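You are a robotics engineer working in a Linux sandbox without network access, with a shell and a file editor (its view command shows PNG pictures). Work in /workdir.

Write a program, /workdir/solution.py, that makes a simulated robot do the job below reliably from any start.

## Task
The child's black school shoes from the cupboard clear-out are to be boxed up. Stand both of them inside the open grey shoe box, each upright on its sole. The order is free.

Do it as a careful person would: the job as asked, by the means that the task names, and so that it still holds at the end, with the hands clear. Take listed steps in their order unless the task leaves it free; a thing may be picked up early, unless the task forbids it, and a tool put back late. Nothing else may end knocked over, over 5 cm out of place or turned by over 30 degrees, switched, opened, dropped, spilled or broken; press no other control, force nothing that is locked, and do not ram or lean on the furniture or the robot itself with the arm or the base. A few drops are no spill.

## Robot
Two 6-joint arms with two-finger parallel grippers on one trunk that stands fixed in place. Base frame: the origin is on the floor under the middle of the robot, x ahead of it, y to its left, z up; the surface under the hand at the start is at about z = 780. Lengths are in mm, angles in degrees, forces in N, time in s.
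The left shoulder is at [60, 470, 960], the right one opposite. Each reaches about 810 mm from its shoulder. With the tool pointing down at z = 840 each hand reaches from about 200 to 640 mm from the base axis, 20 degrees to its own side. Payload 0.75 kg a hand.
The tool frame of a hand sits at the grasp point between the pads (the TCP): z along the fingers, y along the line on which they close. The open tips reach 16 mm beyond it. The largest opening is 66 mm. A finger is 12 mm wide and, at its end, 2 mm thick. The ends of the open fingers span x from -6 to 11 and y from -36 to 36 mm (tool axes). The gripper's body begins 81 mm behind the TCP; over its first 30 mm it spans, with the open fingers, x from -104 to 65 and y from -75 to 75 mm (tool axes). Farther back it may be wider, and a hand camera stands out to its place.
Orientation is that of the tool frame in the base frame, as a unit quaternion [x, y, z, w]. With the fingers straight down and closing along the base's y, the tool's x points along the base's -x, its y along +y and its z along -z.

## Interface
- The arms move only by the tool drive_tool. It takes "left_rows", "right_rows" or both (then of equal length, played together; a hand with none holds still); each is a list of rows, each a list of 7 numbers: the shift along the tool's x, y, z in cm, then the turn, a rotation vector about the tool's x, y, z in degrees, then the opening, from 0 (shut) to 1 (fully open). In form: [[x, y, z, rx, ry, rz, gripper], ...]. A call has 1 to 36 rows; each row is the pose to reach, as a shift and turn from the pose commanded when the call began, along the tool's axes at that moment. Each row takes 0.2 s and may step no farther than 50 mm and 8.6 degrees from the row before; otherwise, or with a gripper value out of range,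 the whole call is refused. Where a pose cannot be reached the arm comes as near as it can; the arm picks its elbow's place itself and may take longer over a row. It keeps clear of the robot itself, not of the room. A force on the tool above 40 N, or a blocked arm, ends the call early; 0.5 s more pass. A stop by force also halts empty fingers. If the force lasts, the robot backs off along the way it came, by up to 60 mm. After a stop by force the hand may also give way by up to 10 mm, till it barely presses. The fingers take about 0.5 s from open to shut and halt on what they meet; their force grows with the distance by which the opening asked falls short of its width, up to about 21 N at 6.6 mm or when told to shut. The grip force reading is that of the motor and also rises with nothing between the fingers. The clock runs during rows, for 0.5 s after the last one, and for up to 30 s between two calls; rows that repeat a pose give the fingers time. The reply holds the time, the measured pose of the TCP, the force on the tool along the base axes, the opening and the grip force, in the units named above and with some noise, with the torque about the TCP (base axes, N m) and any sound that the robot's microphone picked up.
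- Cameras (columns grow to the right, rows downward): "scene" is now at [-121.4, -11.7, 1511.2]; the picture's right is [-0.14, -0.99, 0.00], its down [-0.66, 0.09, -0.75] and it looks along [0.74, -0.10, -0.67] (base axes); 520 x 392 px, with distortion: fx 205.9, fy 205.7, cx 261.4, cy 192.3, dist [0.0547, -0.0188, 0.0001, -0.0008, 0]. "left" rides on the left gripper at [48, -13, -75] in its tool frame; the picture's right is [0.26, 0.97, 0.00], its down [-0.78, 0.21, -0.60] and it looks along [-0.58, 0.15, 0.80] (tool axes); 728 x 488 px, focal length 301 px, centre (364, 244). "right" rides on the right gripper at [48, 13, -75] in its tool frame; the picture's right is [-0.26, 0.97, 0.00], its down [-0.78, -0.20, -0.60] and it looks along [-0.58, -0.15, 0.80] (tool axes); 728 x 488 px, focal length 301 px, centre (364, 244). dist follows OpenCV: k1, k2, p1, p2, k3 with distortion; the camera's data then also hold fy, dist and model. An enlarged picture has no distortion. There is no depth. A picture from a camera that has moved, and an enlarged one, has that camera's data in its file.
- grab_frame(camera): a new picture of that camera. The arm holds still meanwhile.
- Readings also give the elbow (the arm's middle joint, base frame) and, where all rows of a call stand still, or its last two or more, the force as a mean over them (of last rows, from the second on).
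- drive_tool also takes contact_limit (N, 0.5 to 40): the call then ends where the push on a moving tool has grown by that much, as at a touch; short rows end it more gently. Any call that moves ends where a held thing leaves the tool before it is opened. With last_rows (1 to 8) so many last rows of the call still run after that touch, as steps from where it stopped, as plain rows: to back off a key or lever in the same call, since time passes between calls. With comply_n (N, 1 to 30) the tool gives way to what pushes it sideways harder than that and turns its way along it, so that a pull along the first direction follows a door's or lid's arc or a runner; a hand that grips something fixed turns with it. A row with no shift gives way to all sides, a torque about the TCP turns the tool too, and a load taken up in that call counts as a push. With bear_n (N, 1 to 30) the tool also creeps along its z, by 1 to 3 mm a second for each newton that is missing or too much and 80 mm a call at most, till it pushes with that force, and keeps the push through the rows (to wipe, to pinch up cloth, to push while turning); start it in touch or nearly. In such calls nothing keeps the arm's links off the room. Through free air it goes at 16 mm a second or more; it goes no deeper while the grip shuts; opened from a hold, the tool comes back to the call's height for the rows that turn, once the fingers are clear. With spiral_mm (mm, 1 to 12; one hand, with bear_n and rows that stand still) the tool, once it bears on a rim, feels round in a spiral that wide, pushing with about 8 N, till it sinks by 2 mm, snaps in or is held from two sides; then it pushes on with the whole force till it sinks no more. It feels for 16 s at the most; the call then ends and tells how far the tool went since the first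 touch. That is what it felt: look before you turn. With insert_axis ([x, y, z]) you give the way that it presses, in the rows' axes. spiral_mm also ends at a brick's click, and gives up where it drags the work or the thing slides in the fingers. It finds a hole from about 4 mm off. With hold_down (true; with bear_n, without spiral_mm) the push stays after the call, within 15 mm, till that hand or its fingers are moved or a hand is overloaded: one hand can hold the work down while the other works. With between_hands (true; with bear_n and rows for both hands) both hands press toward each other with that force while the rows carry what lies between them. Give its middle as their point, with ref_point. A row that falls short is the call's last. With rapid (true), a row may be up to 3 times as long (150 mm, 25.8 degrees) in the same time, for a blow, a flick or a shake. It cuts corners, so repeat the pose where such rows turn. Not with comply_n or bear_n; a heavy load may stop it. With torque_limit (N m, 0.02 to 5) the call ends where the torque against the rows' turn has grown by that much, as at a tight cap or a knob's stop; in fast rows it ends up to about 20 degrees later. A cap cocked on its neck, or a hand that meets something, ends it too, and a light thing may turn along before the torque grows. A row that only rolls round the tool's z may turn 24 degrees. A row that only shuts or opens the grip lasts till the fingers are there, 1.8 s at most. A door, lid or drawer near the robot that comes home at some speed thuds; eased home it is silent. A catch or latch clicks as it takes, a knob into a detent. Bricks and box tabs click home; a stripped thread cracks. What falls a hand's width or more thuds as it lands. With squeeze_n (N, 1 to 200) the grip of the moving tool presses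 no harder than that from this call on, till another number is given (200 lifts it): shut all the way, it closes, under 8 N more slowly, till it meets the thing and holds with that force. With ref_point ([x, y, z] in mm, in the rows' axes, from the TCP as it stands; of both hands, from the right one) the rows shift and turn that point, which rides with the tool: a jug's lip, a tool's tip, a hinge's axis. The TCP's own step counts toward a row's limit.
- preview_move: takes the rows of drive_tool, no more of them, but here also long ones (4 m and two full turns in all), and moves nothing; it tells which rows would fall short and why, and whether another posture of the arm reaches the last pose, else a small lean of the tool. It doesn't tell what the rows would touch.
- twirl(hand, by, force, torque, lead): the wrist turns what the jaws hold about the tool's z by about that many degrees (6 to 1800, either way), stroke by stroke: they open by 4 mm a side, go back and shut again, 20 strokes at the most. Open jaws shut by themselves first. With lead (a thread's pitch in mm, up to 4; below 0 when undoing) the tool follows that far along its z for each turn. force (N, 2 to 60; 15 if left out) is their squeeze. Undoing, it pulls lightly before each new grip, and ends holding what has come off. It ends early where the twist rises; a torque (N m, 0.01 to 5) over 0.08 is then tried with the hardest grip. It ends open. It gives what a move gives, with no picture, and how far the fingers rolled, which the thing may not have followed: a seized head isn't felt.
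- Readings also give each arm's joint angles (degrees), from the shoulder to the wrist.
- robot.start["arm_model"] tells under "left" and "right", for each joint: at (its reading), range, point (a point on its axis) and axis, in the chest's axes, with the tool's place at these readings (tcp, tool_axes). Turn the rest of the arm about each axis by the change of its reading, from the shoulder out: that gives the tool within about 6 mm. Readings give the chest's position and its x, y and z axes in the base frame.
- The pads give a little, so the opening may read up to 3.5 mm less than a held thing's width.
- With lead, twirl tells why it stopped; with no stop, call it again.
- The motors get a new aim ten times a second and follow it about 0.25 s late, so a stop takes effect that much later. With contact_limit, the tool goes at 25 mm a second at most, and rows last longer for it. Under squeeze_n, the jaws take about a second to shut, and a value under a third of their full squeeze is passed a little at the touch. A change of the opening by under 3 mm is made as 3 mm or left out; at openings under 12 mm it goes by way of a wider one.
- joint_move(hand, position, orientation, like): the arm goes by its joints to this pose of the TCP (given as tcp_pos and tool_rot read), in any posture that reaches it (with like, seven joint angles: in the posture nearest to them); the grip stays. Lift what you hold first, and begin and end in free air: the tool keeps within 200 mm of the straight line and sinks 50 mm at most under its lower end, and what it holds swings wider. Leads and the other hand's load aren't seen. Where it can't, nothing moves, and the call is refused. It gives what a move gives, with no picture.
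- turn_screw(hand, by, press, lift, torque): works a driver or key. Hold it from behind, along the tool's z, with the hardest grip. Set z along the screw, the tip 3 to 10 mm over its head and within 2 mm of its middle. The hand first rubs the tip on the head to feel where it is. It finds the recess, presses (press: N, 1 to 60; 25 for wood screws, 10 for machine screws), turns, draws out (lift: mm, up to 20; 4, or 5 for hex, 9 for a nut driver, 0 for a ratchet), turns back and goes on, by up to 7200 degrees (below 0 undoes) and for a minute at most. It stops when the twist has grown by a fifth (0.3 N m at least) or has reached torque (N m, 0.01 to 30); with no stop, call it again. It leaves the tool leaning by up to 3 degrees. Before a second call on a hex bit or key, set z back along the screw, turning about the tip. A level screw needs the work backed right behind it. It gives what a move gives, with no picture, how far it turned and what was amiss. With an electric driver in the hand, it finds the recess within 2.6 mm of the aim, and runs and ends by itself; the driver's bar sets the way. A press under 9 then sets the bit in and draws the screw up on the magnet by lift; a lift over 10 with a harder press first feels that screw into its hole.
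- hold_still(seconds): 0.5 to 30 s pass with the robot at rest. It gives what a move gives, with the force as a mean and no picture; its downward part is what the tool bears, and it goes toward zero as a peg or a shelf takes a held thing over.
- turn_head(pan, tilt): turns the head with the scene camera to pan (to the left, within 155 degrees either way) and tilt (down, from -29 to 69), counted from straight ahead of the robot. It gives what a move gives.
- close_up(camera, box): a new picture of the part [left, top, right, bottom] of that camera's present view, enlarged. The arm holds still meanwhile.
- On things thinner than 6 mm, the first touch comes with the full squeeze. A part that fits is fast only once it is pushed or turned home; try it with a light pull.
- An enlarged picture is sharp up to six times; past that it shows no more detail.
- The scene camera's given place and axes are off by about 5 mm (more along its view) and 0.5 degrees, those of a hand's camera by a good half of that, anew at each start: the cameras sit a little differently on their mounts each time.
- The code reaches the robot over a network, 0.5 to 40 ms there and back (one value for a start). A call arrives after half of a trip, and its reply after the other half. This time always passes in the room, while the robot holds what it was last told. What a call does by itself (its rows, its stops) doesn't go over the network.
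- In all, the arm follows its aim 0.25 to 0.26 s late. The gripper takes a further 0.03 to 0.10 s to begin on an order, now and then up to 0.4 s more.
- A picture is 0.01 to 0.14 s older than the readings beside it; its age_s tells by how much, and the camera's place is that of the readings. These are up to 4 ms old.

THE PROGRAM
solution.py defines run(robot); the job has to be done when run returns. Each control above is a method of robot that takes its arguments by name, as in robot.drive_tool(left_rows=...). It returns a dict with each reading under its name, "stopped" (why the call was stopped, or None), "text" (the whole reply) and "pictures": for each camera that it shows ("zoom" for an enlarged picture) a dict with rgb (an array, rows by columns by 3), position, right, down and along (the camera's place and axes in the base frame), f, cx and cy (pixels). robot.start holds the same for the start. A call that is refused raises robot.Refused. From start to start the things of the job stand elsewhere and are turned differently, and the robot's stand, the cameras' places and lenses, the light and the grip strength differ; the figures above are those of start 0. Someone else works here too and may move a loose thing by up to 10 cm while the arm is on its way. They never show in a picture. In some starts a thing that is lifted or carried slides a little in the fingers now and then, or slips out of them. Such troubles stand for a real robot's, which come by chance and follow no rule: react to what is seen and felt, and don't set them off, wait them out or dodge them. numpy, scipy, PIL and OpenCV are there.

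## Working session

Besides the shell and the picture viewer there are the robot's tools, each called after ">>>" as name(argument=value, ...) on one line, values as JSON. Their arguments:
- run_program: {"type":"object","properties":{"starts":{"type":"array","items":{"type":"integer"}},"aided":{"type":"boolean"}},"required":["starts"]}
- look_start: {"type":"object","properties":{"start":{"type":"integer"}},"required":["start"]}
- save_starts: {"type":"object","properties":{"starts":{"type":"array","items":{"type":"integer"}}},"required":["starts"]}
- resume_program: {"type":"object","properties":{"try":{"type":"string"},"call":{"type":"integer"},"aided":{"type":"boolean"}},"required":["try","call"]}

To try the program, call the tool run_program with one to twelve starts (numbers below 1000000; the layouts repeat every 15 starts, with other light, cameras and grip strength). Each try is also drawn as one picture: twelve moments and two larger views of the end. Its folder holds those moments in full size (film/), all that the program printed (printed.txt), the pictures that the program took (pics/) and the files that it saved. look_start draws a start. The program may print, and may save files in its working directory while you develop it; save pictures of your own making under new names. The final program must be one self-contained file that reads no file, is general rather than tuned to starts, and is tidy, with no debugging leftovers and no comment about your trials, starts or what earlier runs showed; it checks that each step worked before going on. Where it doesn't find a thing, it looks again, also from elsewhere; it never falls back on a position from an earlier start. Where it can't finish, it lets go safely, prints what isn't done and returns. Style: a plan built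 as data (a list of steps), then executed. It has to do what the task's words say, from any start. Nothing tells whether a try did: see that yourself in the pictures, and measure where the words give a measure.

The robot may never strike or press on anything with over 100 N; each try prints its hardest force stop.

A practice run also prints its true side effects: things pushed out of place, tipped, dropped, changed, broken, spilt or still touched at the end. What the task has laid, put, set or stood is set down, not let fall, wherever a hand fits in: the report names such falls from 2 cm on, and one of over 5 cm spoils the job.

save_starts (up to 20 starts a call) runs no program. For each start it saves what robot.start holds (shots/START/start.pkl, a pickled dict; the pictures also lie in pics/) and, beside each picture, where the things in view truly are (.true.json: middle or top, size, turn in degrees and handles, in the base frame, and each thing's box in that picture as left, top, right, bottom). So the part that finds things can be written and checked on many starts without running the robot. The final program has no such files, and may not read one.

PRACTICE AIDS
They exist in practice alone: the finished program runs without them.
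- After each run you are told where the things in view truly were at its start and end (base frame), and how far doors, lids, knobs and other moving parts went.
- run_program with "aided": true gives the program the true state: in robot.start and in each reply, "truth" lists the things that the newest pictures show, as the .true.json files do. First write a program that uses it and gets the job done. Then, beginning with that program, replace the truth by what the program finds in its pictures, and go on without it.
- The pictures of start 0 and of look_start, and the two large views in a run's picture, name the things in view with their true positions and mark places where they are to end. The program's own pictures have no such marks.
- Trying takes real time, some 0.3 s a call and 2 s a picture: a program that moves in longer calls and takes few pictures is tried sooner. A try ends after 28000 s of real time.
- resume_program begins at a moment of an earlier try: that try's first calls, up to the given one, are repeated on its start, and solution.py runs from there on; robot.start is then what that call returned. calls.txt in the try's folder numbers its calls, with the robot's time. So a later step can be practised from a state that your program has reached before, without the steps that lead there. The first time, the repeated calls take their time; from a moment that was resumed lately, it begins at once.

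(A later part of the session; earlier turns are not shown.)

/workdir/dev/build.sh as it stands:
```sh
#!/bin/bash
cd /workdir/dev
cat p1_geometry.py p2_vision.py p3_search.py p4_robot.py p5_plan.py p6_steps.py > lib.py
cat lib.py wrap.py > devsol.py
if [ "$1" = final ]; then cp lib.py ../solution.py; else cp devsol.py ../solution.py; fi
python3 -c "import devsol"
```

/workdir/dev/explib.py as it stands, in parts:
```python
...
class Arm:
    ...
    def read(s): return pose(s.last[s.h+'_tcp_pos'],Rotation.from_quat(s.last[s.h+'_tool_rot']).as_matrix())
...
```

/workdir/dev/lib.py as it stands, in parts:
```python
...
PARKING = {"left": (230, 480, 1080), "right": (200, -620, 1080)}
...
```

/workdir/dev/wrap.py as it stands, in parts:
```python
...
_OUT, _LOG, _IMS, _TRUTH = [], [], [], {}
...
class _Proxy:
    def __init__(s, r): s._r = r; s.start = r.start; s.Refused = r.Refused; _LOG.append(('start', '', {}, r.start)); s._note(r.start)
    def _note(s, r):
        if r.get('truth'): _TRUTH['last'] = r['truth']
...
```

```bash
cd /workdir/dev; cat p6_steps.py; cat wrap.py
```

```text
# ---------------------------------------------------------------- looking

# Parts of the bench for the head's enlarged pictures: middle and half size.
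AREAS = [((390, -40), (200, 350)), ((390, 270), (200, 250)), ((390, -420), (200, 250))]
LOOKOUTS = {"left": (330, 250, 1100), "right": (330, -350, 1100)}
# Ways in which a held shoe may have slid: down along the fingers, and toe down about them.
SLIDES = [(8, 0), (8, 12), (16, 0), (16, 18), (18, 30), (18, 42), (18, 55), (26, 10), (28, 30), (28, 45)]


def nudged(tool):
    return [tool @ pose(rotation=turn(x, y)) for x, y in ((0, 0), (4, 0), (-4, 0), (0, 4), (0, -4))]


def settle_on_support(shoe, box):
    """Takes a shoe that seems nearly level as level, and one that nearly touches the bench or the box as touching."""
    shoe.frame.attach(None)
    where = shoe.frame.pose
    inside = outside_by(BOX_INNER, place(inverse(box.frame.pose), where[:3, 3])) < 0
    if tilt_of(where) < 4:
        shoe.frame.own = standing(*where[:2, 3], yaw_of(where), where[2, 3])
    gap = extent(shoe)[:, 2].min() - BENCH_Z - BOX_FLOOR * inside
    if gap < 14:
        shoe.frame.own = shifted(shoe.frame.own, z=-gap)
    shoe.frame.attach(box.frame if inside else None)


class Scene:
    """What is known about the box, the shoes and the bench, and the ways to look at them."""

    def __init__(self, robot, arms):
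        self.arms, self.camera = arms, SceneCamera(robot, arms)
        self.box, self.shoes = Box(Frame(np.eye(4))), []
        self.bench = bare_bench(self.camera.whole)

    @property
    def things(self):
        return [self.box, *self.shoes]

    def overview(self, area):
        middle, half = area
        return self.camera.view(rectangle(half, BENCH_Z + 40) + (*middle, 0))

    def find_box(self, overview, look, viewer):
        """Tries the likely places in the overview, each with a closer look; viewer tells how far off the camera is."""
        known = self.box.frame.own
        for guess in chain([known] if known[2, 3] else [], box_guesses(overview)):
            guess = guess @ pose(rotation=turn(z=180 * (guess[0, :2] @ known[0, :2] < 0)))
            view = look(place(guess, self.box.hull))
            if best_fit([view], [self.box], {self.box.frame: SOUGHT, **viewer}, [guess], self.shoes) >= CONVINCING:
                return True
        return False

    def find_shoes(self, overviews, look, remembered):
        """Adds the missing shoes that can be seen, first where they were and then at the likely places."""
        def is_new(where):
            return not any(within(shoe.frame.pose, where, 45, 180) for shoe in self.shoes)

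        def missing():
            return [foot for foot in SHOE_RINGS if all(shoe.foot != foot for shoe in self.shoes)]

        def add(shoe, view):
            settle_on_support(shoe, self.box)
            best_fit([view], [shoe], {shoe.frame: KNOWN}, others=self.things)
            self.shoes.append(shoe)

        for shoe in remembered:
            if shoe.foot in missing():
                view = look(extent(shoe))
                if best_fit([view], [shoe], {shoe.frame: UNSTEADY}, others=[self.box, *remembered]) >= CONVINCING + 0.1:
                    add(shoe, view)
        for guess in shoe_guesses(overviews) if missing() else ():
            if missing() and is_new(guess):
                view = look(place(guess, rectangle((125, 65), 35)))
                shoe = identify_shoe(view, guess, missing(), self.things)
                if shoe and is_new(shoe.frame.pose):
                    add(shoe, view)

    def lookouts(self, box_found):
        """Places from which a hand's camera sees into the box, or a side of the bench."""
        if box_found:
            over = [self.box.frame.pose @ standing(0, 0, way, 270) @ POINT_DOWN @ pose((40, 0, 0)) for way in (90, -90)]
            yield min(((arm, tool) for arm, tool in product(self.arms, over) if abs(arm.roll(tool)) < ROLL_LIMIT),
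                      key=lambda option: option[0].overreach(option[1]))
        for arm in self.arms:
            yield arm, pose(LOOKOUTS[arm.hand]) @ POINT_DOWN

    def survey(self):
        """Finds the box and both shoes with the head's camera, and with the hands' cameras if that is not enough."""
        remembered, self.shoes = self.shoes, []
        overviews = [self.overview(area) for area in AREAS]
        box_found = self.find_box(overviews[0], self.camera.view, {self.camera.frame: SCENE_CAMERA})
        self.find_shoes(overviews, self.camera.view, remembered)
        for arm, lookout in self.lookouts(box_found):
            if box_found and len(self.shoes) == 2:
                return
            arm.travel(lookout, opening=FULL_OPENING)
            view = arm.view()
            if box_found:
                best_fit([view], [self.box], {arm.tool: TOOL}, nudged(arm.tool.own), self.shoes)
            box_found = box_found or self.find_box(view, lambda _: view, {arm.tool: TOOL})
            self.find_shoes([view], lambda _: view, remembered)
            arm.park()
        if not box_found:
            raise Setback("the box was not found")

    def sight_shoe(self, arm, shoe):
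        """Finds a standing shoe in the hand's picture, and with it where the tool truly is."""
        spreads = {arm.tool: TOOL, shoe.frame: KNOWN}
        if best_fit([arm.view()], [shoe], spreads, nudged(arm.tool.own), self.things) < CONVINCING:
            raise Setback("the shoe is not where it should be")

    def sight_box(self, *beside):
        """Finds the box anew, and returns a picture of it and of the things beside it."""
        view = self.camera.view(extent(self.box, *beside))
        if best_fit([view], [self.box], {self.box.frame: SOUGHT}, others=self.shoes) >= CONVINCING:
            return view
        if self.find_box(self.overview(AREAS[0]), self.camera.view, {}):
            return self.camera.view(extent(self.box, *beside))
        raise Setback("the box can't be seen")

    def sight_load(self, arm, shoe):
        """Finds how the shoe hangs in the fingers, and returns the pictures."""
        views = [arm.view(), self.sight_box(shoe)]
        if arm.width < LEAST_HELD_WIDTH:
            raise Setback("the shoe slipped out of the fingers")
        pinch = shoe.frame.parent
        toe_down = np.sign(shoe.frame.own[1, 1])
        guesses = [pinch.own] + [pose((0, 0, slide), turn(y=toe_down * angle)) for slide, angle in SLIDES]
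        if best_fit(views, [shoe], {pinch: PINCH, arm.tool: TOOL}, guesses, self.things) < CONVINCING - 0.15:
            raise Setback("the shoe can't be made out in the fingers")
        return views

    def sight_goal(self, arm, shoe):
        """Fits the held shoe, the box and what is in it to the same pictures, so that their errors cancel."""
        views = self.sight_load(arm, shoe)
        boxed = [other for other in self.shoes if other.frame.parent is self.box.frame]
        spreads = {arm.tool: TOOL, shoe.frame.parent: PINCH, **{thing.frame: KNOWN for thing in [self.box, *boxed]}}
        best_fit(views, [self.box, shoe, *boxed], spreads, nudged(arm.tool.own), self.things)
        return boxed


# ---------------------------------------------------------------- doing

CARRY_Z = 1030.0
ROUNDS = 8


def present_grip(arm, shoe):
    """The upright tool's pose relative to the place on which the held shoe will come to stand.

    A shoe that hangs toe down turns level on the fingertips as it is set down; one that leans sideways lands as it is.
    """
    held = inverse(arm.tool.pose) @ shoe.frame.pose
    droop = wrap(2 * np.degrees(np.arctan2(held[2, 0], held[0, 0]))) / 2
    held = POINT_DOWN @ pose((0, 0, 10), turn(y=droop)) @ pose((0, 0, -10)) @ held
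    return inverse(standing(*held[:2, 3], yaw_of(held), sole_of(shoe, held)[:, 2].min())) @ POINT_DOWN


def overhang(arm, shoe, target):
    """How far the held shoe hangs below where it will stand if the tool is at the target, and toward which side."""
    sole = place(target @ inverse(arm.tool.pose), sole_of(shoe))
    lowest = sole[sole[:, 2].argmin()] - target[:3, 3]
    return -lowest[2] - present_grip(arm, shoe)[2, 3], unit(lowest[:2])


def come_down(arm, shoe, target, height):
    """Lowers the load to that height, on an arc about a drooping toe, so that this does not scrape along."""
    depth, side = overhang(arm, shoe, target)
    arm.descend(shifted(target, *(side * max(min(height, depth) - 8, 0) * 0.6)), height)


class Job:
    """Plans the work and carries out its steps; each action checks its own result."""

    def __init__(self, robot):
        self.arms = [Arm(robot, hand) for hand in PARKING]
        for arm in self.arms:
            arm.park()
        self.scene = Scene(robot, self.arms)
        self.failures = []          # the first steps of the transfers that went wrong
        self.under_way = None       # the first step of the present transfer
        self.dropped = set()        # the feet of the shoes that have fallen since they were last set down
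        self.origin = None          # where the held shoe stood

    def plan(self):
        self.scene.survey()
        return make_plan(self.scene, self.arms, self.failures, self.dropped)

    def execute(self, plan):
        for step in plan:
            if step.action == "reach":
                self.under_way = step
            getattr(self, step.action)(step.arm, step.shoe, step.target)

    def reach(self, arm, shoe, grip):
        arm.travel(backed_off(shoe.frame.pose @ grip, 120), opening=APPROACH_OPENING)
        self.scene.sight_shoe(arm, shoe)
        arm.descend(shoe.frame.pose @ grip, 50)
        self.scene.sight_shoe(arm, shoe)

    def pinch(self, arm, shoe, grip):
        arm.descend(shoe.frame.pose @ grip, 0)
        arm.set_fingers(0)
        if not LEAST_HELD_WIDTH < arm.width < GREATEST_HELD_WIDTH:
            raise Setback("the fingers did not close on the shoe's wall")
        self.origin = shoe.frame.pose
        if best_fit([arm.view()], [shoe], {shoe.frame: UNSTEADY}, others=self.scene.things) < CONVINCING:
            raise Setback("the shoe is not in the fingers as it should be")
        shoe.frame.attach(Frame(np.eye(4), arm.tool))

    def lift(self, arm, shoe, _):
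        arm.rise(CARRY_Z)
        self.scene.sight_load(arm, shoe)

    def carry(self, arm, shoe, goal):
        self.carry_over(arm, shoe, goal.pose)

    def lower(self, arm, shoe, goal):
        for above_floor in (BOX_HEIGHT + 20, BOX_HEIGHT - 10, 45) if goal.parent else (45,):
            target = self.line_up(arm, shoe, goal)
            come_down(arm, shoe, target, above_floor + max(overhang(arm, shoe, target)[0], 0))
        self.set_down(arm, shoe, self.line_up(arm, shoe, goal))

    def release(self, arm, shoe, goal):
        self.let_go(arm, shoe)
        self.dropped.discard(shoe.foot)
        arm.rise(arm.tool.pose[2, 3] + 115)
        scene = self.scene
        views = [arm.view(), scene.sight_box(shoe)]
        best_fit(views, [scene.box], {arm.tool: TOOL, scene.box.frame: KNOWN}, others=scene.things)
        guesses = [shoe.frame.own @ pose((x, 0, 0)) for x in (0, -20, 20)]
        score = best_fit(views, [shoe], {shoe.frame: UNSTEADY, arm.tool: TOOL}, guesses, scene.things)
        settle_on_support(shoe, scene.box)
        if score < CONVINCING or not (is_boxed(shoe, scene.box) if goal.parent else tilt_of(shoe.frame.pose) < 8):
            raise Setback("the shoe does not stand as it should")

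    def roll_over(self, arm, shoe, grip):
        start = shoe.frame.pose @ grip
        arm.descend(start, 0)
        stroke = [pose(point - 6 * across, start[:3, :3]) for points, across in [rolling_stroke(shoe)] for point in points]
        arm.move(*stroke, step=5)
        arm.rise(TRAVEL_Z)
        if best_fit([arm.view(), self.scene.camera.view(extent(shoe))], [shoe], {shoe.frame: KNOWN, arm.tool: TOOL},
                    others=self.scene.things) > CERTAIN:
            raise Setback("the shoe did not roll over")

    def park(self, arm, *_):
        arm.park()

    def line_up(self, arm, shoe, goal):
        """Looks afresh, and returns the tool's pose at which the held shoe stands in the best place at the goal."""
        boxed = self.scene.sight_goal(arm, shoe)
        if goal.parent and boxed:
            goal.own, _ = roomiest(shoe, goal.own, boxed[0])
        target = goal.pose @ present_grip(arm, shoe)
        if arm.overreach(target) > 45 or abs(arm.roll(target)) > ROLL_LIMIT + 8:
            raise Setback("the goal is out of reach")
        if not goal.parent and not is_free(shoe, goal.pose, self.scene, 8):
            raise Setback("the place on the bench is no longer free")
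        if arm.tool.pose[2, 3] < CARRY_Z - 25 and not within(at_height(target, 0), at_height(arm.tool.pose, 0), 65, 30):
            raise Setback("the goal has moved")
        return target

    def carry_over(self, arm, shoe, where):
        """Takes the held shoe over a place without swinging it toward the things at the back of the bench."""
        start, end = (at_height(tool, CARRY_Z) for tool in (arm.tool.pose, where @ present_grip(arm, shoe)))
        sole = place(inverse(arm.tool.pose), sole_of(shoe))
        back = clear_up_to(self.scene.box, np.vstack([place(start, sole), place(end, sole)]))
        way = [arm.between(start, end, share) for share in np.linspace(0, 1, 5)]
        arm.insist(*(shifted(tool, x=min(back - place(tool, sole)[:, 0].max(), 0)) for tool in way[1:]), exactly=True)

    def set_down(self, arm, shoe, target):
        depth = overhang(arm, shoe, target)[0]
        for height in (*np.arange(depth + 8, 30, -18), 20):
            come_down(arm, shoe, target, height)
        arm.touch_down(target)
        if arm.width < LEAST_HELD_WIDTH or arm.tool.pose[2, 3] > target[2, 3] + 14:
            raise Setback("the shoe did not come to rest where it should")

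    def let_go(self, arm, shoe):
        where = arm.tool.pose @ inverse(present_grip(arm, shoe))
        shoe.frame = Frame(standing(*where[:2, 3], yaw_of(where)))
        settle_on_support(shoe, self.scene.box)
        arm.set_fingers(RELEASE_OPENING)

    def put_back(self, arm, shoe):
        """Sets a held shoe down where it was taken from, or on the nearest free place."""
        arm.rise(CARRY_Z)
        self.carry_over(arm, shoe, self.origin)
        with suppress(Setback):
            self.scene.sight_load(arm, shoe)
        where, grip = self.origin, present_grip(arm, shoe)
        if not is_free(shoe, where, self.scene, 5):
            where = min((spot for spot in free_places(shoe, self.scene)
                         if effort(arm, shoe, spot, grip, self.scene.box) < RELAY_EFFORT),
                        key=lambda spot: np.linalg.norm((spot - self.origin)[:2] * (50, 50, 0, 1)), default=where)
            self.carry_over(arm, shoe, where)
        self.set_down(arm, shoe, where @ grip)

    def recover(self):
        """Leaves both hands empty and out of the way."""
        if self.under_way:
            self.failures.append(self.under_way)
        for arm in self.arms:
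            for shoe in self.scene.shoes:
                if shoe.frame.rides_on(arm.tool):
                    if arm.width > LEAST_HELD_WIDTH:
                        with suppress(Setback):
                            self.put_back(arm, shoe)
                    if arm.width < LEAST_HELD_WIDTH:
                        self.dropped.add(shoe.foot)
                    self.let_go(arm, shoe)
            if arm.opening < RELEASE_OPENING:
                arm.set_fingers(RELEASE_OPENING)
            with suppress(Setback):
                arm.park()
        self.under_way = None

    def shoes_boxed(self):
        return sum(is_boxed(shoe, self.scene.box) for shoe in self.scene.shoes)


def run(robot):
    job = Job(robot)
    for _ in range(ROUNDS):
        try:
            plan = job.plan()
            if not plan:
                break
            job.execute(plan)
        except (Setback, robot.Refused) as setback:
            print(f"Setback: {setback}")
            job.recover()
    missing = 2 - job.shoes_boxed()
    print(f"Not done: {missing} of the two shoes not seen standing in the box." if missing
          else "Both shoes stand in the box.")


# ======== development only ========
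import pickle as _pickle, time as _time, traceback as _tb, sys as _sys
_OUT, _LOG, _IMS, _TRUTH = [], [], [], {}
np.set_printoptions(suppress=True, precision=1)
def _say(*a): _OUT.append(' '.join(str(np.round(x, 2)) if isinstance(x, (float, np.floating)) else str(x) for x in a))
def _caller(k=2):
    f = _sys._getframe(k); names = []
    while f and len(names) < 4:
        n = f.f_code.co_name
        if n in ('execute', 'run', '_run'): break
        if not n.startswith(('_', '<')): names.append(n)
        f = f.f_back
    return '/'.join(names[::-1])
class _Proxy:
    def __init__(s, r): s._r = r; s.start = r.start; s.Refused = r.Refused; _LOG.append(('start', '', {}, r.start)); s._note(r.start)
    def _note(s, r):
        if r.get('truth'): _TRUTH['last'] = r['truth']
    def __getattr__(s, name):
        def _call(**kw):
            r = getattr(s._r, name)(**kw); _LOG.append((name, _caller(), kw, r)); s._note(r)
            if name == 'drive_tool':
                h = 'left' if 'left_rows' in kw else 'right'
                _say(f'  #{len(_LOG)-1} t={r["t"]}', _caller(), h, len(kw[h + '_rows']), np.array(r[h + '_tcp_pos']), 'F', r[h + '_wrist_force'], 'w', r[h + '_grip_width'], r[h + '_finger_force'], kw.get('contact_limit', ''), (r['stopped'] or '')[:75], *[f'{k}: {v}' for k, v in r.items() if 'sound' in k or 'hear' in k])
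            return r
        return _call
_view_init = View.__init__
def _vi(s, picture, *a): _view_init(s, picture, *a); s.rgb = picture['rgb']; s.n = len(_LOG) - 1
View.__init__ = _vi
def _draw(v, shapes, others, text):
    im = np.ascontiguousarray((255 * (v.rgb[:, :, ::-1] / 255.) ** .6).astype(np.uint8))
    im[v.free == 0] = im[v.free == 0] // 4 * 3 + np.array([40, 0, 40], np.uint8)
    for sh in shapes:
        f = match_edges(v, sh, [*shapes, *others], 3.0)
        for p, g in zip(v.project(f.points), f.strengths * np.exp(-.5 * (f.offsets / 1.2) ** 2)):
            cv2.circle(im, tuple(np.round(p).astype(int)), 1, (0, int(255 * g), int(255 * (1 - g))), -1)
    cv2.putText(im, text, (4, 16), 0, .55, (0, 255, 255), 2)
    return im
def _p(M): return f'{M[:3,3]} yaw {yaw_of(M):.1f} tilt {tilt_of(M):.1f}'
_best_fit = best_fit
_DRAWN = {}
def best_fit(views, shapes, spreads, guesses=(), others=()):
    before = {f: f.pose for f in spreads}; t = _time.process_time()
    score = _best_fit(views, shapes, spreads, guesses, others)
    who = _caller()
    if 'identify' not in who or score > .45:
        _say('   FIT', who, [v.n for v in views], type(shapes[0]).__name__, getattr(shapes[0], 'foot', ''), score, [round(float(agreement([v], sh, [*shapes, *others])), 2) for sh in shapes for v in views], _p(shapes[0].frame.pose), '| d', *[np.r_[difference(f.pose, b)[:3, 3], turn_of(difference(f.pose, b))] for f, b in before.items() if 'find_box' not in who and 'identify' not in who], '%.1fs' % (_time.process_time() - t))
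    if 'identify' not in who:
        for v in views: _DRAWN[v.n] = _draw(v, shapes + [o for o in others if o not in shapes], others, f'{v.n} {who[-40:]} {score:.2f}')
    return score
def _truth():
    T = _TRUTH.get('last', []); b = [t for t in T if t['name'] == 'shoe box' and 'centre' in t]
    for t in T:
        if t['name'] == 'school shoe':
            rel = inverse(standing(*b[0]['centre'][:2], b[0]['yaw'], 0)) @ standing(*t['centre'][:2], t['yaw'], 0) if b else np.eye(4)
            _say('      truth', t['centre'], t['yaw'], t['tilt'], t['foot_top_z'], 'in box', rel[:2, 3], round(yaw_of(rel)), b and (b[0]['centre'][:2], b[0]['yaw']))
def _wrap(cls, name):
    f = getattr(cls, name)
    def _g(s, *a):
        _say('==', name, *[x.hand if isinstance(x, Arm) else x.foot if isinstance(x, Shoe) else _p(x.own) if isinstance(x, Frame) else _p(x @ POINT_DOWN) if isinstance(x, np.ndarray) else '' for x in a])
        try: return f(s, *a)
        except Setback as e: _say('!!!! SETBACK', e); raise
        finally:
            for sh in s.scene.shoes:
                rel = inverse(s.scene.box.frame.pose) @ sh.frame.pose
                if name == 'plan' or any(sh is x for x in a): _say('      belief', sh.foot, _p(sh.frame.pose), 'in box', _p(rel))
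            if name != 'park': _truth()
    setattr(cls, name, _g)
for _n in ('plan', 'reach', 'pinch', 'lift', 'carry', 'line_up', 'lower', 'release', 'roll_over', 'park', 'recover'): _wrap(Job, _n)
_run = run
def run(robot):
    try: _run(_Proxy(robot))
    except Exception: _say(_tb.format_exc()); print(_tb.format_exc()[-600:])
    finally:
        open('out.txt', 'w').write('\n'.join(_OUT) + '\n')
        _pickle.dump([(n, t, kw, {**r, 'pictures': {c: {k: v for k, v in p.items() if k != 'rgb'} for c, p in r.get('pictures', {}).items()}}) for n, t, kw, r in _LOG], open('log.pkl', 'wb'))
        _pickle.dump({k: cv2.imencode('.jpg', v, [cv2.IMWRITE_JPEG_QUALITY, 80])[1] for k, v in _DRAWN.items()}, open('drawn.pkl', 'wb'))
```

```bash
cd /workdir/dev; python3 - <<'E'
s=open('wrap.py').read()
s=s.replace("""    def __init__(s, r): s._r = r; s.start = r.start; s.Refused = r.Refused; _LOG.append(('start', '', {}, r.start)); s._note(r.start)
""","""    def __init__(s, r):
        s._r = r; s.start = dict(r.start); s.Refused = r.Refused
        if not all(h in s.start.get('pictures', {}) for h in PARKING):
            s.start = dict(r.hold_still(seconds=0.5))
            s.start['pictures'] = {h: r.grab_frame(camera=h)['pictures'][h] for h in PARKING}
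        _LOG.append(('start', '', {}, s.start)); s._note(r.start)
""")
open('wrap.py','w').write(s)
E
./build.sh; sed -n 45,60p ../runs/010_start14/calls.txt | cut -c1-200; cat lg.py show.py
```

```text
45 35.4 s drive_tool
46 36.5 s drive_tool
47 37.7 s drive_tool
48 39.2 s drive_tool
49 39.2 s grab_frame
50 41.9 s drive_tool
51 41.9 s grab_frame
52 42.0 s close_up
53 44.0 s drive_tool
54 45.4 s drive_tool
55 48.9 s drive_tool
56 49.0 s close_up
57 49.0 s close_up
58 49.1 s close_up
59 49.5 s close_up
60 49.6 s close_up
import sys,re
# compact log: lg.py RUNDIR [from_call to_call] [-v]
a=[x for x in sys.argv[1:] if x[0]!='-']; v='-v' in sys.argv
lo,hi=(int(a[1]),int(a[2])) if len(a)>2 else (0,9999)
n=0; last=set()
for l in open(a[0]+'/out.txt'):
    l=l.rstrip()
    m=re.match(r'\s+#(\d+)',l) or re.search(r'FIT \S+ \[(\d+)',l)
    if m: n=int(m.group(1))
    if not lo<=n<=hi: continue
    if l.startswith('  #') and not v and not re.search('stopped|touch_down|pinch/set',l): continue
    if 'truth' in l:
        key=re.sub(r' in box.*','',l)
        if key in last: continue
        last.add(key)
    if 'FIT' in l and not v: l=re.sub(r' \| d.*','',l)
    if l.startswith('== line_up') or l.startswith('== park'): continue
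    l=re.sub(r'\s+',' ',l); l=re.sub(r'\.0\b','',l); l=re.sub(r'(\S+/)+(\S+/\S+)',r'\2',l).replace('[ ','[').replace('. ',' ').replace('.]',']')
    print(l[:170])
import sys,pickle,cv2,numpy as np
d=pickle.load(open(sys.argv[1]+'/drawn.pkl','rb')); ks=sorted(d)
if len(sys.argv)>2: lo,hi=int(sys.argv[2]),int(sys.argv[3]); ks=[k for k in ks if lo<=k<=hi]
ims=[cv2.imdecode(d[k],1) for k in ks][:16]
cols=4 if len(ims)>9 else 3 if len(ims)>4 else 2; w=1920//cols if cols>2 else 728; h=w*3//4
out=np.zeros((-(-len(ims)//cols)*h,cols*w,3),np.uint8)
for k,i in enumerate(ims):
    i=cv2.resize(i,(w,min(h,round(i.shape[0]*w/i.shape[1]))),interpolation=cv2.INTER_AREA); out[k//cols*h:k//cols*h+i.shape[0],k%cols*w:k%cols*w+w]=i
cv2.imwrite('/workdir/dev/a.png',out); print(ks)
```

>>> resume_program(try="010_start14", call=55, aided=true)

```text
start 14: the program ran to its end; ended at 184 s after 147 calls; force stops 0; side effects: school shoe r tipped; school shoe r was dropped, not set down; school shoe was let fall 17 cm into its place; picture: runs/013_start14/film.png
truly, at the start (base frame, mm): school shoe middle [386.0, 205.0, 815.0], turned -124.0 degrees; shoe box top [374.0, -62.0, 784.0], turned -16.0 degrees; school shoe middle [355.0, -424.0, 815.0], turned 64.0 degrees; shoe box middle [374.0, -62.0, 838.0], turned -16.0 degrees; trainer middle [645.0, -396.0, 836.0], turned 179.0 degrees; trainer middle [645.0, -509.0, 836.0], turned -178.0 degrees; keep box middle [790.0, -165.0, 865.0], turned -90.0 degrees
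truly, at the end (base frame, mm): school shoe middle [487.0, 191.0, 815.0], turned -117.0 degrees; shoe box top [374.0, -62.0, 784.0], turned -16.0 degrees; school shoe middle [347.0, -326.0, 815.0], turned 62.0 degrees
Setback: the way down was not free
Setback: the way down was not free
Setback: the way down was not free
Setback: the way down was not free
Setback: the way down was not free
Setback: the way down was not free
Setback: the way down was not free
Setback: the way down was not free
Not done: 2 of the two shoes not seen standing in the box.
```

```bash
cd /workdir/dev; python3 lg.py ../runs/013_start14 0 45 -v; python3 show.py ../runs/013_start14 0 40
```

```text
== plan
 FIT survey/find_box [6] Box 0.81 [0.81] [377.7 -63.5 780 ] yaw -15.3 tilt 0 | d 0.0s
 FIT find_shoes/identify_shoe [7] Shoe 1 0.49 [0.36] [348 -324 780] yaw 70 tilt 0 | d 0.2s
 FIT find_shoes/identify_shoe [7] Shoe -1 0.86 [0.86] [354.1 -326.8 780 ] yaw 62.1 tilt 0 | d 0.1s
 FIT find_shoes/add [7] Shoe -1 0.86 [0.86] [354.1 -326.8 780 ] yaw 62.1 tilt 0 | d [0 -0 -0 -0 -0 -0] 0.1s
 FIT find_shoes/identify_shoe [8] Shoe 1 0.51 [0.51] [473.5 210.8 845.9] yaw -2.7 tilt 158.6 | d 0.1s
 FIT find_shoes/identify_shoe [8] Shoe 1 0.87 [0.87] [464.3 205.1 813.4] yaw -123.2 tilt 96.1 | d 0.1s
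 FIT find_shoes/add [8] Shoe 1 0.81 [0.81] [458.2 203.5 820.7] yaw -123.5 tilt 96.1 | d [-6.1 -1.7 -0 -0 0 -0.4] 0.0s
 belief -1 [354.1 -326.8 780 ] yaw 62.1 tilt 0 in box [46.5 -260.3 -0 ] yaw 77.4 tilt 0
 belief 1 [458.2 203.5 820.7] yaw -123.5 tilt 96.1 in box [7.5 278.7 40.7] yaw -108.3 tilt 96.1
 truth [487, 191, 815] -117 96 [758, 873] in box [0 0] 0 []
 truth [347, -326, 815] 62 0 [780, 850] in box [0 0] 0 []
== reach left 1 [-17 -36.7 84.8] yaw 97 tilt 96.1
 #9 t=56.5 move/drive left 13 [541.7 187.8 969 ] F [-13.5, 8, -2] w 33.1 0.1
 FIT reach/sight_shoe [10] Shoe 1 0.82 [0.82] [458.6 202.7 820.7] yaw -123 tilt 96.1 | d [-0.8 1.8 4.7 2.5 -0.5 -0.9] [0.4 -0.8 -0 -0 0 0.5] 0.0s
 #11 t=57.8 move/drive left 3 [543.1 178.3 952 ] F [-4.5, 2, 3.2] w 33.1 0
 #12 t=58.9 move/drive left 3 [545.1 180.2 934.9] F [-22.6, 11.7, -2.5] w 32.8 0.1
 #13 t=60 move/drive left 3 [547.6 180 914.2] F [-26, 12.7, -4.3] w 32.8 0.1
 #14 t=61.1 move/drive left 3 [549.6 180 899.8] F [0.6, -1.3, 6.6] w 32.8 0.1
 #15 t=62.1 move/drive left 2 [548.6 180.8 889.4] F [5, -3.2, 6.1] w 33.1 0
 FIT reach/sight_shoe [16] Shoe 1 0.82 [0.82] [459.1 203.4 820.7] yaw -122.7 tilt 96.1 | d [-1.2 -1.7 1.9 0.7 -0.2 0.2] [0.6 0.8 -0 -0 0 0.3] 0.0s
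 belief 1 [459.1 203.4 820.7] yaw -122.7 tilt 96.1 in box [8.4 278.9 40.7] yaw -107.5 tilt 96.1
== roll_over left 1 [-17 -36.7 84.8] yaw 97 tilt 96.1
 #17 t=63.3 move/drive left 3 [549.1 180.6 876.1] F [16.4, -12.7, 15.6] w 33.1 0.1
 #18 t=64.5 move/drive left 3 [551.8 179.6 875.1] F [10.5, -10.1, 25.2] w 32.8 0.1
!!!! SETBACK the way down was not free
 belief 1 [459.1 203.4 820.7] yaw -122.7 tilt 96.1 in box [8.4 278.9 40.7] yaw -107.5 tilt 96.1
== recover
 #19 t=66.5 move/drive left 7 [544.8 184 989.3] F [21.4, -10.3, 2.1] w 33.1 0.1
 #20 t=69.5 move/drive left 12 [233.4 479.9 1074.9] F [9.8, -1.2, 5.9] w 33.1 0.1
== plan
 FIT survey/find_box [24] Box 0.82 [0.82] [376.4 -64.6 780 ] yaw -15.3 tilt 0 | d 0.0s
 FIT survey/find_shoes [25] Shoe -1 0.87 [0.87] [353 -328.7 779.8] yaw 62.2 tilt 0.3 | d [-1 -1.9 -0.2 -0.2 -0.1 0.1] 0.1s
 FIT find_shoes/add [25] Shoe -1 0.87 [0.87] [352.8 -328.4 780 ] yaw 62.3 tilt 0 | d [-0.2 0.3 -0 -0 -0 0.1] 0.1s
 FIT survey/find_shoes [26] Shoe 1 0.91 [0.91] [458.4 203.1 817.8] yaw -124.4 tilt 95.5 | d [-0.7 -0.3 -2.9 -1 -0.1 -0.8] 0.0s
 FIT find_shoes/add [26] Shoe 1 0.88 [0.88] [455.6 202.2 821.1] yaw -124.6 tilt 95.5 | d [-2.8 -0.9 -0 -0 0 -0.2] 0.0s
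 belief -1 [352.8 -328.4 780 ] yaw 62.3 tilt 0 in box [46.7 -260.8 0 ] yaw 77.5 tilt 0
 belief 1 [455.6 202.2 821.1] yaw -124.6 tilt 95.5 in box [6.2 278.2 41.1] yaw -109.3 tilt 95.5
== reach left 1 [-16.5 -36.5 84.9] yaw 97.9 tilt 95.5
 #27 t=73.2 move/drive left 13 [540.8 183.1 961.1] F [-15.6, 9.1, -1.8] w 33.1 0.1
 FIT reach/sight_shoe [28] Shoe 1 0.82 [0.82] [457.7 201.8 821.1] yaw -124.3 tilt 95.5 | d [-4.6 0.8 0.1 -1.1 -1.5 -0.2] [2.1 -0.4 -0 -0 -0 0.3] 0.2s
 #29 t=74.6 move/drive left 3 [548.6 179.6 945.1] F [-9.6, 4.7, 1.5] w 33.1 0
 #30 t=75.7 move/drive left 3 [549.9 180.5 928.5] F [-4.8, 1.7, 2.9] w 33.1 0
 #31 t=76.9 move/drive left 3 [550.5 181.8 911.4] F [3.9, -2.3, 6.5] w 33.1 0
 #32 t=78 move/drive left 3 [550.7 181.4 889.4] F [-17.5, 10, -0.9] w 33.1 0.1
 FIT reach/sight_shoe [33] Shoe 1 0.83 [0.83] [457.2 202.4 821.1] yaw -124 tilt 95.5 | d [1.2 -1.3 1.1 0.3 0.4 -0.1] [-0.5 0.6 -0 -0 -0 0.3] 0.0s
 belief 1 [457.2 202.4 821.1] yaw -124 tilt 95.5 in box [7.6 278.8 41.1] yaw -108.7 tilt 95.5
== roll_over left 1 [-16.5 -36.5 84.9] yaw 97.9 tilt 95.5
 #34 t=79.3 move/drive left 3 [550.7 182.3 877.1] F [-11.3, 6.9, 3.9] w 33.1 0.1
 #35 t=80.4 move/drive left 3 [553.6 181.1 875.8] F [-4.7, 1.5, 19.1] w 32.8 0.1
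!!!! SETBACK the way down was not free
 belief 1 [457.2 202.4 821.1] yaw -124 tilt 95.5 in box [7.6 278.8 41.1] yaw -108.7 tilt 95.5
== recover
 #36 t=82.4 move/drive left 7 [547 186 985.9] F [1.5, -2.5, -7.7] w 33.1 0.1
 #37 t=85.4 move/drive left 12 [234.8 479.7 1073.1] F [10.9, -1.3, 5.9] w 33.1 0.1
== plan
 FIT survey/find_box [41] Box 0.82 [0.82] [375.8 -65.5 780 ] yaw -15.3 tilt 0 | d 0.0s
 FIT survey/find_shoes [42] Shoe -1 0.87 [0.87] [352.2 -329.9 780.4] yaw 62.3 tilt 0.4 | d [-0.6 -1.5 0.4 -0.4 -0.1 -0 ] 0.1s
 FIT find_shoes/add [42] Shoe -1 0.87 [0.87] [352.3 -329.8 780 ] yaw 62.4 tilt 0 | d [0.1 0.1 -0 -0 -0 0.1] 0.0s
 FIT survey/find_shoes [43] Shoe 1 0.89 [0.89] [456.8 201.9 818.3] yaw -124.7 tilt 95.4 | d [-0.3 -0.6 -2.9 -0.3 0 -0.5] 0.1s
 FIT find_shoes/add [43] Shoe 1 0.87 [0.87] [454.2 201.1 821.3] yaw -124.9 tilt 95.4 | d [-2.6 -0.8 -0 -0 0 -0.2] 0.0s
 belief -1 [352.3 -329.8 780 ] yaw 62.4 tilt 0 in box [47 -261.1 0 ] yaw 77.7 tilt 0
 belief 1 [454.2 201.1 821.3] yaw -124.9 tilt 95.4 in box [5.5 277.8 41.3] yaw -109.7 tilt 95.4
== reach left 1 [-16.3 -36.4 84.9] yaw 98.1 tilt 95.4
 #44 t=89.1 move/drive left 13 [542.7 183.8 964.3] F [-19.7, 12, -4.6] w 33.1 0.1
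 FIT reach/sight_shoe [45] Shoe 1 0.85 [0.85] [454.8 201.3 821.3] yaw -124.5 tilt 95.4 | d [-1.3 -0.6 0.6 0 0.9 -0.2] [0.6 0.3 -0 -0 -0 0.4] 0.0s
[6, 7, 8, 10, 16, 24, 25, 26, 28, 33]
```

View /workdir/runs/013_start14/film.png

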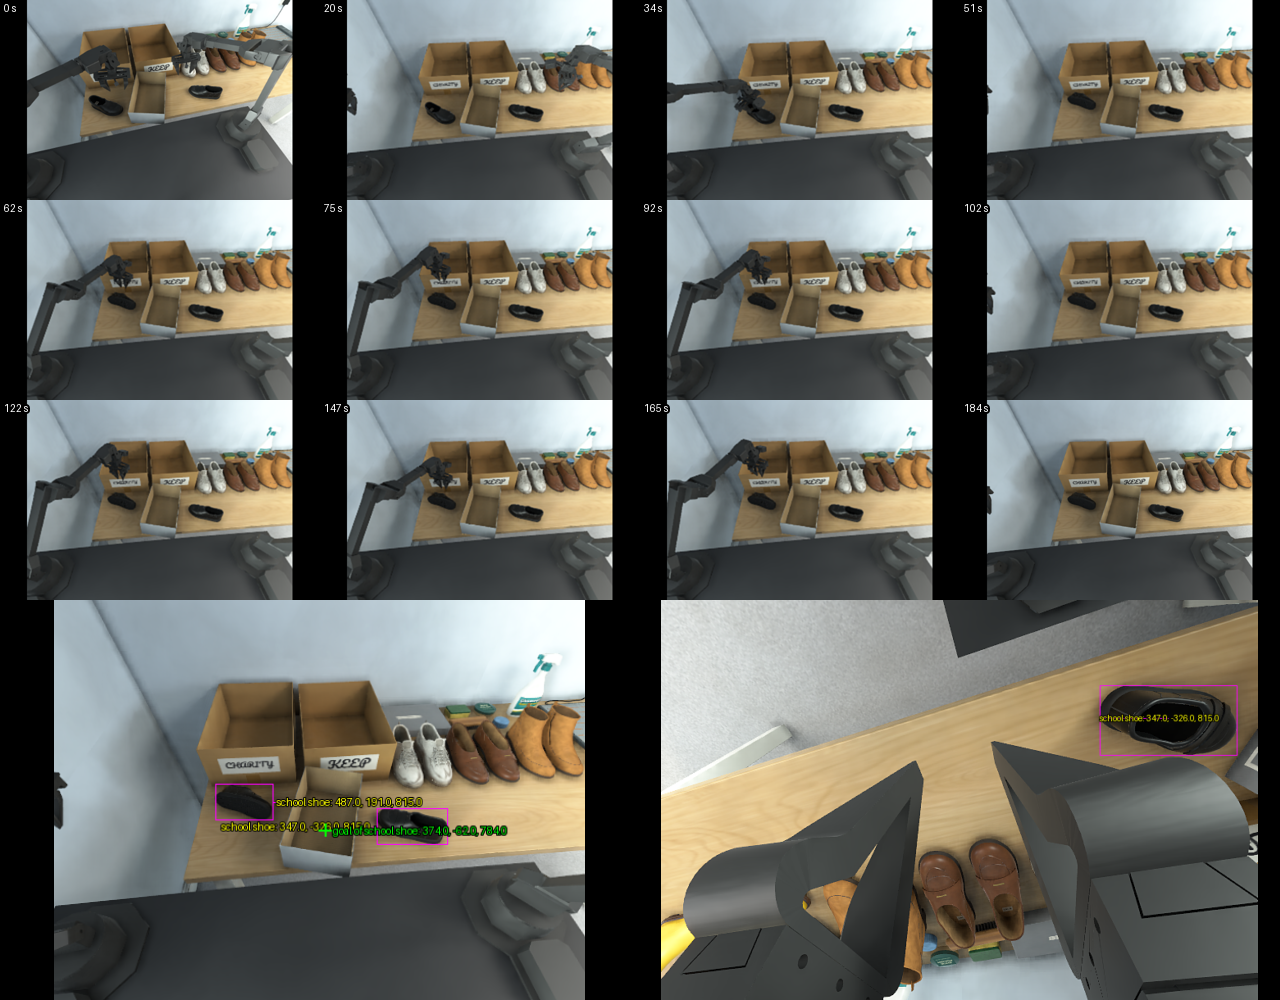

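>>> run_program(starts=[20,21,22,23,24,25,26,27,28,29,30,31], aided=true)

```text
start 20: the program ran to its end; ended at 127 s after 126 calls; force stops 0; side effects: none; picture: runs/014_start20/film.png
truly, at the start (base frame, mm): school shoe middle [381.0, 292.0, 815.0], turned -46.0 degrees; shoe box top [325.0, -51.0, 784.0], turned -75.0 degrees; school shoe middle [288.0, -400.0, 815.0], turned -70.0 degrees; shoe box middle [325.0, -51.0, 838.0], turned -75.0 degrees; trainer middle [595.0, -346.0, 836.0], turned 179.0 degrees; trainer middle [595.0, -459.0, 836.0], turned -178.0 degrees; keep box middle [740.0, -115.0, 865.0], turned -90.0 degrees; charity box middle [740.0, 220.0, 865.0], turned -90.0 degrees
truly, at the end (base frame, mm): school shoe middle [293.0, -20.0, 819.0], turned -97.0 degrees; school shoe middle [380.0, -78.0, 819.0], turned -85.0 degrees
Setback: the shoe is not where it should be
Both shoes stand in the box.

start 21: the program ran to its end; ended at 132 s after 128 calls; force stops 0; side effects: none; picture: runs/014_start21/film.png
truly, at the start (base frame, mm): school shoe middle [413.0, 329.0, 815.0], turned 178.0 degrees; shoe box top [382.0, 80.0, 784.0], turned 102.0 degrees; school shoe middle [387.0, -311.0, 815.0], turned 122.0 degrees; shoe box middle [382.0, 80.0, 838.0], turned 102.0 degrees; trainer middle [645.0, -296.0, 836.0], turned 179.0 degrees; trainer middle [645.0, -409.0, 836.0], turned -178.0 degrees; keep box middle [790.0, -65.0, 865.0], turned -90.0 degrees; charity box middle [790.0, 270.0, 865.0], turned -90.0 degrees
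truly, at the end (base frame, mm): school shoe middle [415.0, 124.0, 819.0], turned 110.0 degrees; shoe box top [383.0, 81.0, 784.0], turned 102.0 degrees; school shoe middle [369.0, 26.0, 819.0], turned 126.0 degrees
Setback: the shoe is not where it should be
Both shoes stand in the box.

start 22: the program ran to its end; ended at 163 s after 154 calls; force stops 0; side effects: none; picture: runs/014_start22/film.png
truly, at the start (base frame, mm): school shoe middle [431.0, 262.0, 815.0], turned 76.0 degrees; shoe box top [426.0, -139.0, 784.0], turned -172.0 degrees; school shoe middle [353.0, -431.0, 815.0], turned 97.0 degrees; shoe box middle [426.0, -139.0, 838.0], turned -172.0 degrees; trainer middle [695.0, -396.0, 836.0], turned 179.0 degrees; trainer middle [695.0, -509.0, 836.0], turned -178.0 degrees
truly, at the end (base frame, mm): school shoe middle [453.0, -96.0, 819.0], turned 1.0 degrees; shoe box top [426.0, -139.0, 784.0], turned -172.0 degrees; school shoe middle [390.0, -181.0, 819.0], turned 179.0 degrees
Both shoes stand in the box.

start 23: the program ran to its end; ended at 121 s after 110 calls; force stops 0; side effects: none; picture: runs/014_start23/film.png
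truly, at the start (base frame, mm): school shoe middle [488.0, 313.0, 815.0], turned -81.0 degrees; shoe box top [436.0, 52.0, 784.0], turned -172.0 degrees; school shoe middle [464.0, -417.0, 815.0], turned -111.0 degrees; shoe box middle [436.0, 52.0, 838.0], turned -172.0 degrees; trainer middle [695.0, -296.0, 836.0], turned 179.0 degrees; trainer middle [695.0, -409.0, 836.0], turned -178.0 degrees
truly, at the end (base frame, mm): school shoe middle [464.0, 97.0, 819.0], turned 1.0 degrees; shoe box top [435.0, 51.0, 784.0], turned -172.0 degrees; school shoe middle [393.0, 1.0, 819.0], turned 7.0 degrees
Both shoes stand in the box.

start 24: the program ran to its end; ended at 125 s after 123 calls; force stops 0; side effects: none; picture: runs/014_start24/film.png
truly, at the start (base frame, mm): school shoe middle [345.0, 307.0, 815.0], turned -21.0 degrees; shoe box top [407.0, 14.0, 784.0], turned -105.0 degrees; school shoe middle [360.0, -391.0, 815.0], turned 151.0 degrees; shoe box middle [407.0, 14.0, 838.0], turned -105.0 degrees; trainer middle [645.0, -296.0, 836.0], turned 179.0 degrees; trainer middle [645.0, -409.0, 836.0], turned -178.0 degrees; keep box middle [790.0, -65.0, 865.0], turned -90.0 degrees
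truly, at the end (base frame, mm): school shoe middle [361.0, -11.0, 819.0], turned -99.0 degrees; shoe box top [407.0, 13.0, 784.0], turned -105.0 degrees; school shoe middle [453.0, 31.0, 819.0], turned 80.0 degrees
Setback: the shoe is not where it should be
Both shoes stand in the box.

start 25: the program ran to its end; ended at 167 s after 160 calls; force stops 0; side effects: none; picture: runs/014_start25/film.png
truly, at the start (base frame, mm): school shoe middle [438.0, 248.0, 815.0], turned 34.0 degrees; shoe box top [371.0, -117.0, 784.0], turned -89.0 degrees; school shoe middle [401.0, -415.0, 815.0], turned 122.0 degrees; shoe box middle [371.0, -117.0, 838.0], turned -89.0 degrees; trainer middle [645.0, -396.0, 836.0], turned 179.0 degrees
truly, at the end (base frame, mm): school shoe middle [346.0, -72.0, 819.0], turned -108.0 degrees; school shoe middle [414.0, -153.0, 819.0], turned -96.0 degrees
Setback: the shoe slipped out of the fingers
Setback: the shoe slipped out of the fingers
Both shoes stand in the box.

start 26: the program ran to its end; ended at 109 s after 108 calls; force stops 0; side effects: none; picture: runs/014_start26/film.png
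truly, at the start (base frame, mm): school shoe middle [422.0, 330.0, 815.0], turned -44.0 degrees; shoe box top [371.0, -4.0, 784.0], turned -77.0 degrees; school shoe middle [333.0, -382.0, 815.0], turned 51.0 degrees; shoe box middle [371.0, -4.0, 838.0], turned -77.0 degrees; trainer middle [645.0, -296.0, 836.0], turned 179.0 degrees; trainer middle [645.0, -409.0, 836.0], turned -178.0 degrees; charity box middle [790.0, 270.0, 865.0], turned -90.0 degrees
truly, at the end (base frame, mm): school shoe middle [417.0, -31.0, 819.0], turned -85.0 degrees; shoe box top [372.0, -6.0, 784.0], turned -77.0 degrees; school shoe middle [328.0, 20.0, 819.0], turned 95.0 degrees
Both shoes stand in the box.

start 27: the program ran to its end; ended at 148 s after 139 calls; force stops 0; side effects: none; picture: runs/014_start27/film.png
truly, at the start (base frame, mm): school shoe middle [336.0, 286.0, 815.0], turned -15.0 degrees; shoe box top [396.0, -86.0, 784.0], turned 93.0 degrees; school shoe middle [280.0, -410.0, 815.0], turned -84.0 degrees; shoe box middle [396.0, -86.0, 838.0], turned 93.0 degrees; trainer middle [645.0, -396.0, 836.0], turned 179.0 degrees; trainer middle [645.0, -509.0, 836.0], turned -178.0 degrees; smooth leather loafer middle [650.0, -641.0, 823.0], turned 179.0 degrees; keep box middle [790.0, -165.0, 865.0], turned -90.0 degrees
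truly, at the end (base frame, mm): school shoe middle [363.0, -69.0, 819.0], turned -107.0 degrees; school shoe middle [441.0, -118.0, 819.0], turned -94.0 degrees
Setback: the shoe slipped out of the fingers
Both shoes stand in the box.

start 28: the program ran to its end; ended at 111 s after 111 calls; force stops 0; side effects: none; picture: runs/014_start28/film.png
truly, at the start (base frame, mm): school shoe middle [438.0, 297.0, 815.0], turned -10.0 degrees; shoe box top [401.0, -41.0, 784.0], turned 84.0 degrees; school shoe middle [314.0, -415.0, 815.0], turned 100.0 degrees; shoe box middle [401.0, -41.0, 838.0], turned 84.0 degrees; trainer middle [645.0, -346.0, 836.0], turned 179.0 degrees; trainer middle [645.0, -459.0, 836.0], turned -178.0 degrees; keep box middle [790.0, -115.0, 865.0], turned -90.0 degrees
truly, at the end (base frame, mm): school shoe middle [367.0, -75.0, 819.0], turned -87.0 degrees; shoe box top [401.0, -41.0, 784.0], turned 84.0 degrees; school shoe middle [448.0, -5.0, 819.0], turned 90.0 degrees
Both shoes stand in the box.

start 29: the program ran to its end; ended at 117 s after 111 calls; force stops 0; side effects: none; picture: runs/014_start29/film.png
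truly, at the start (base frame, mm): school shoe middle [386.0, 205.0, 815.0], turned -124.0 degrees; shoe box top [374.0, -62.0, 784.0], turned -16.0 degrees; school shoe middle [355.0, -424.0, 815.0], turned 64.0 degrees; shoe box middle [374.0, -62.0, 838.0], turned -16.0 degrees; trainer middle [645.0, -396.0, 836.0], turned 179.0 degrees; trainer middle [645.0, -509.0, 836.0], turned -178.0 degrees
truly, at the end (base frame, mm): school shoe middle [325.0, -77.0, 819.0], turned -31.0 degrees; school shoe middle [423.0, -39.0, 819.0], turned -20.0 degrees
Both shoes stand in the box.

start 30: the program ran to its end; ended at 105 s after 107 calls; force stops 0; side effects: none; picture: runs/014_start30/film.png
truly, at the start (base frame, mm): school shoe middle [385.0, 275.0, 815.0], turned 169.0 degrees; shoe box top [410.0, -41.0, 784.0], turned -99.0 degrees; school shoe middle [350.0, -331.0, 815.0], turned 150.0 degrees; shoe box middle [410.0, -41.0, 838.0], turned -99.0 degrees; trainer middle [645.0, -346.0, 836.0], turned 179.0 degrees; trainer middle [645.0, -459.0, 836.0], turned -178.0 degrees
truly, at the end (base frame, mm): school shoe middle [383.0, 5.0, 819.0], turned -115.0 degrees; school shoe middle [440.0, -84.0, 819.0], turned -106.0 degrees
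Both shoes stand in the box.

start 31: the program ran to its end; ended at 109 s after 108 calls; force stops 0; side effects: none; picture: runs/014_start31/film.png
truly, at the start (base frame, mm): school shoe middle [422.0, 288.0, 815.0], turned -54.0 degrees; shoe box top [431.0, -8.0, 784.0], turned -3.0 degrees; school shoe middle [435.0, -348.0, 815.0], turned 90.0 degrees; shoe box middle [431.0, -8.0, 838.0], turned -3.0 degrees
truly, at the end (base frame, mm): school shoe middle [470.0, 21.0, 819.0], turned -8.0 degrees; shoe box top [431.0, -9.0, 784.0], turned -3.0 degrees; school shoe middle [396.0, -45.0, 819.0], turned 168.0 degrees
Both shoes stand in the box.
```

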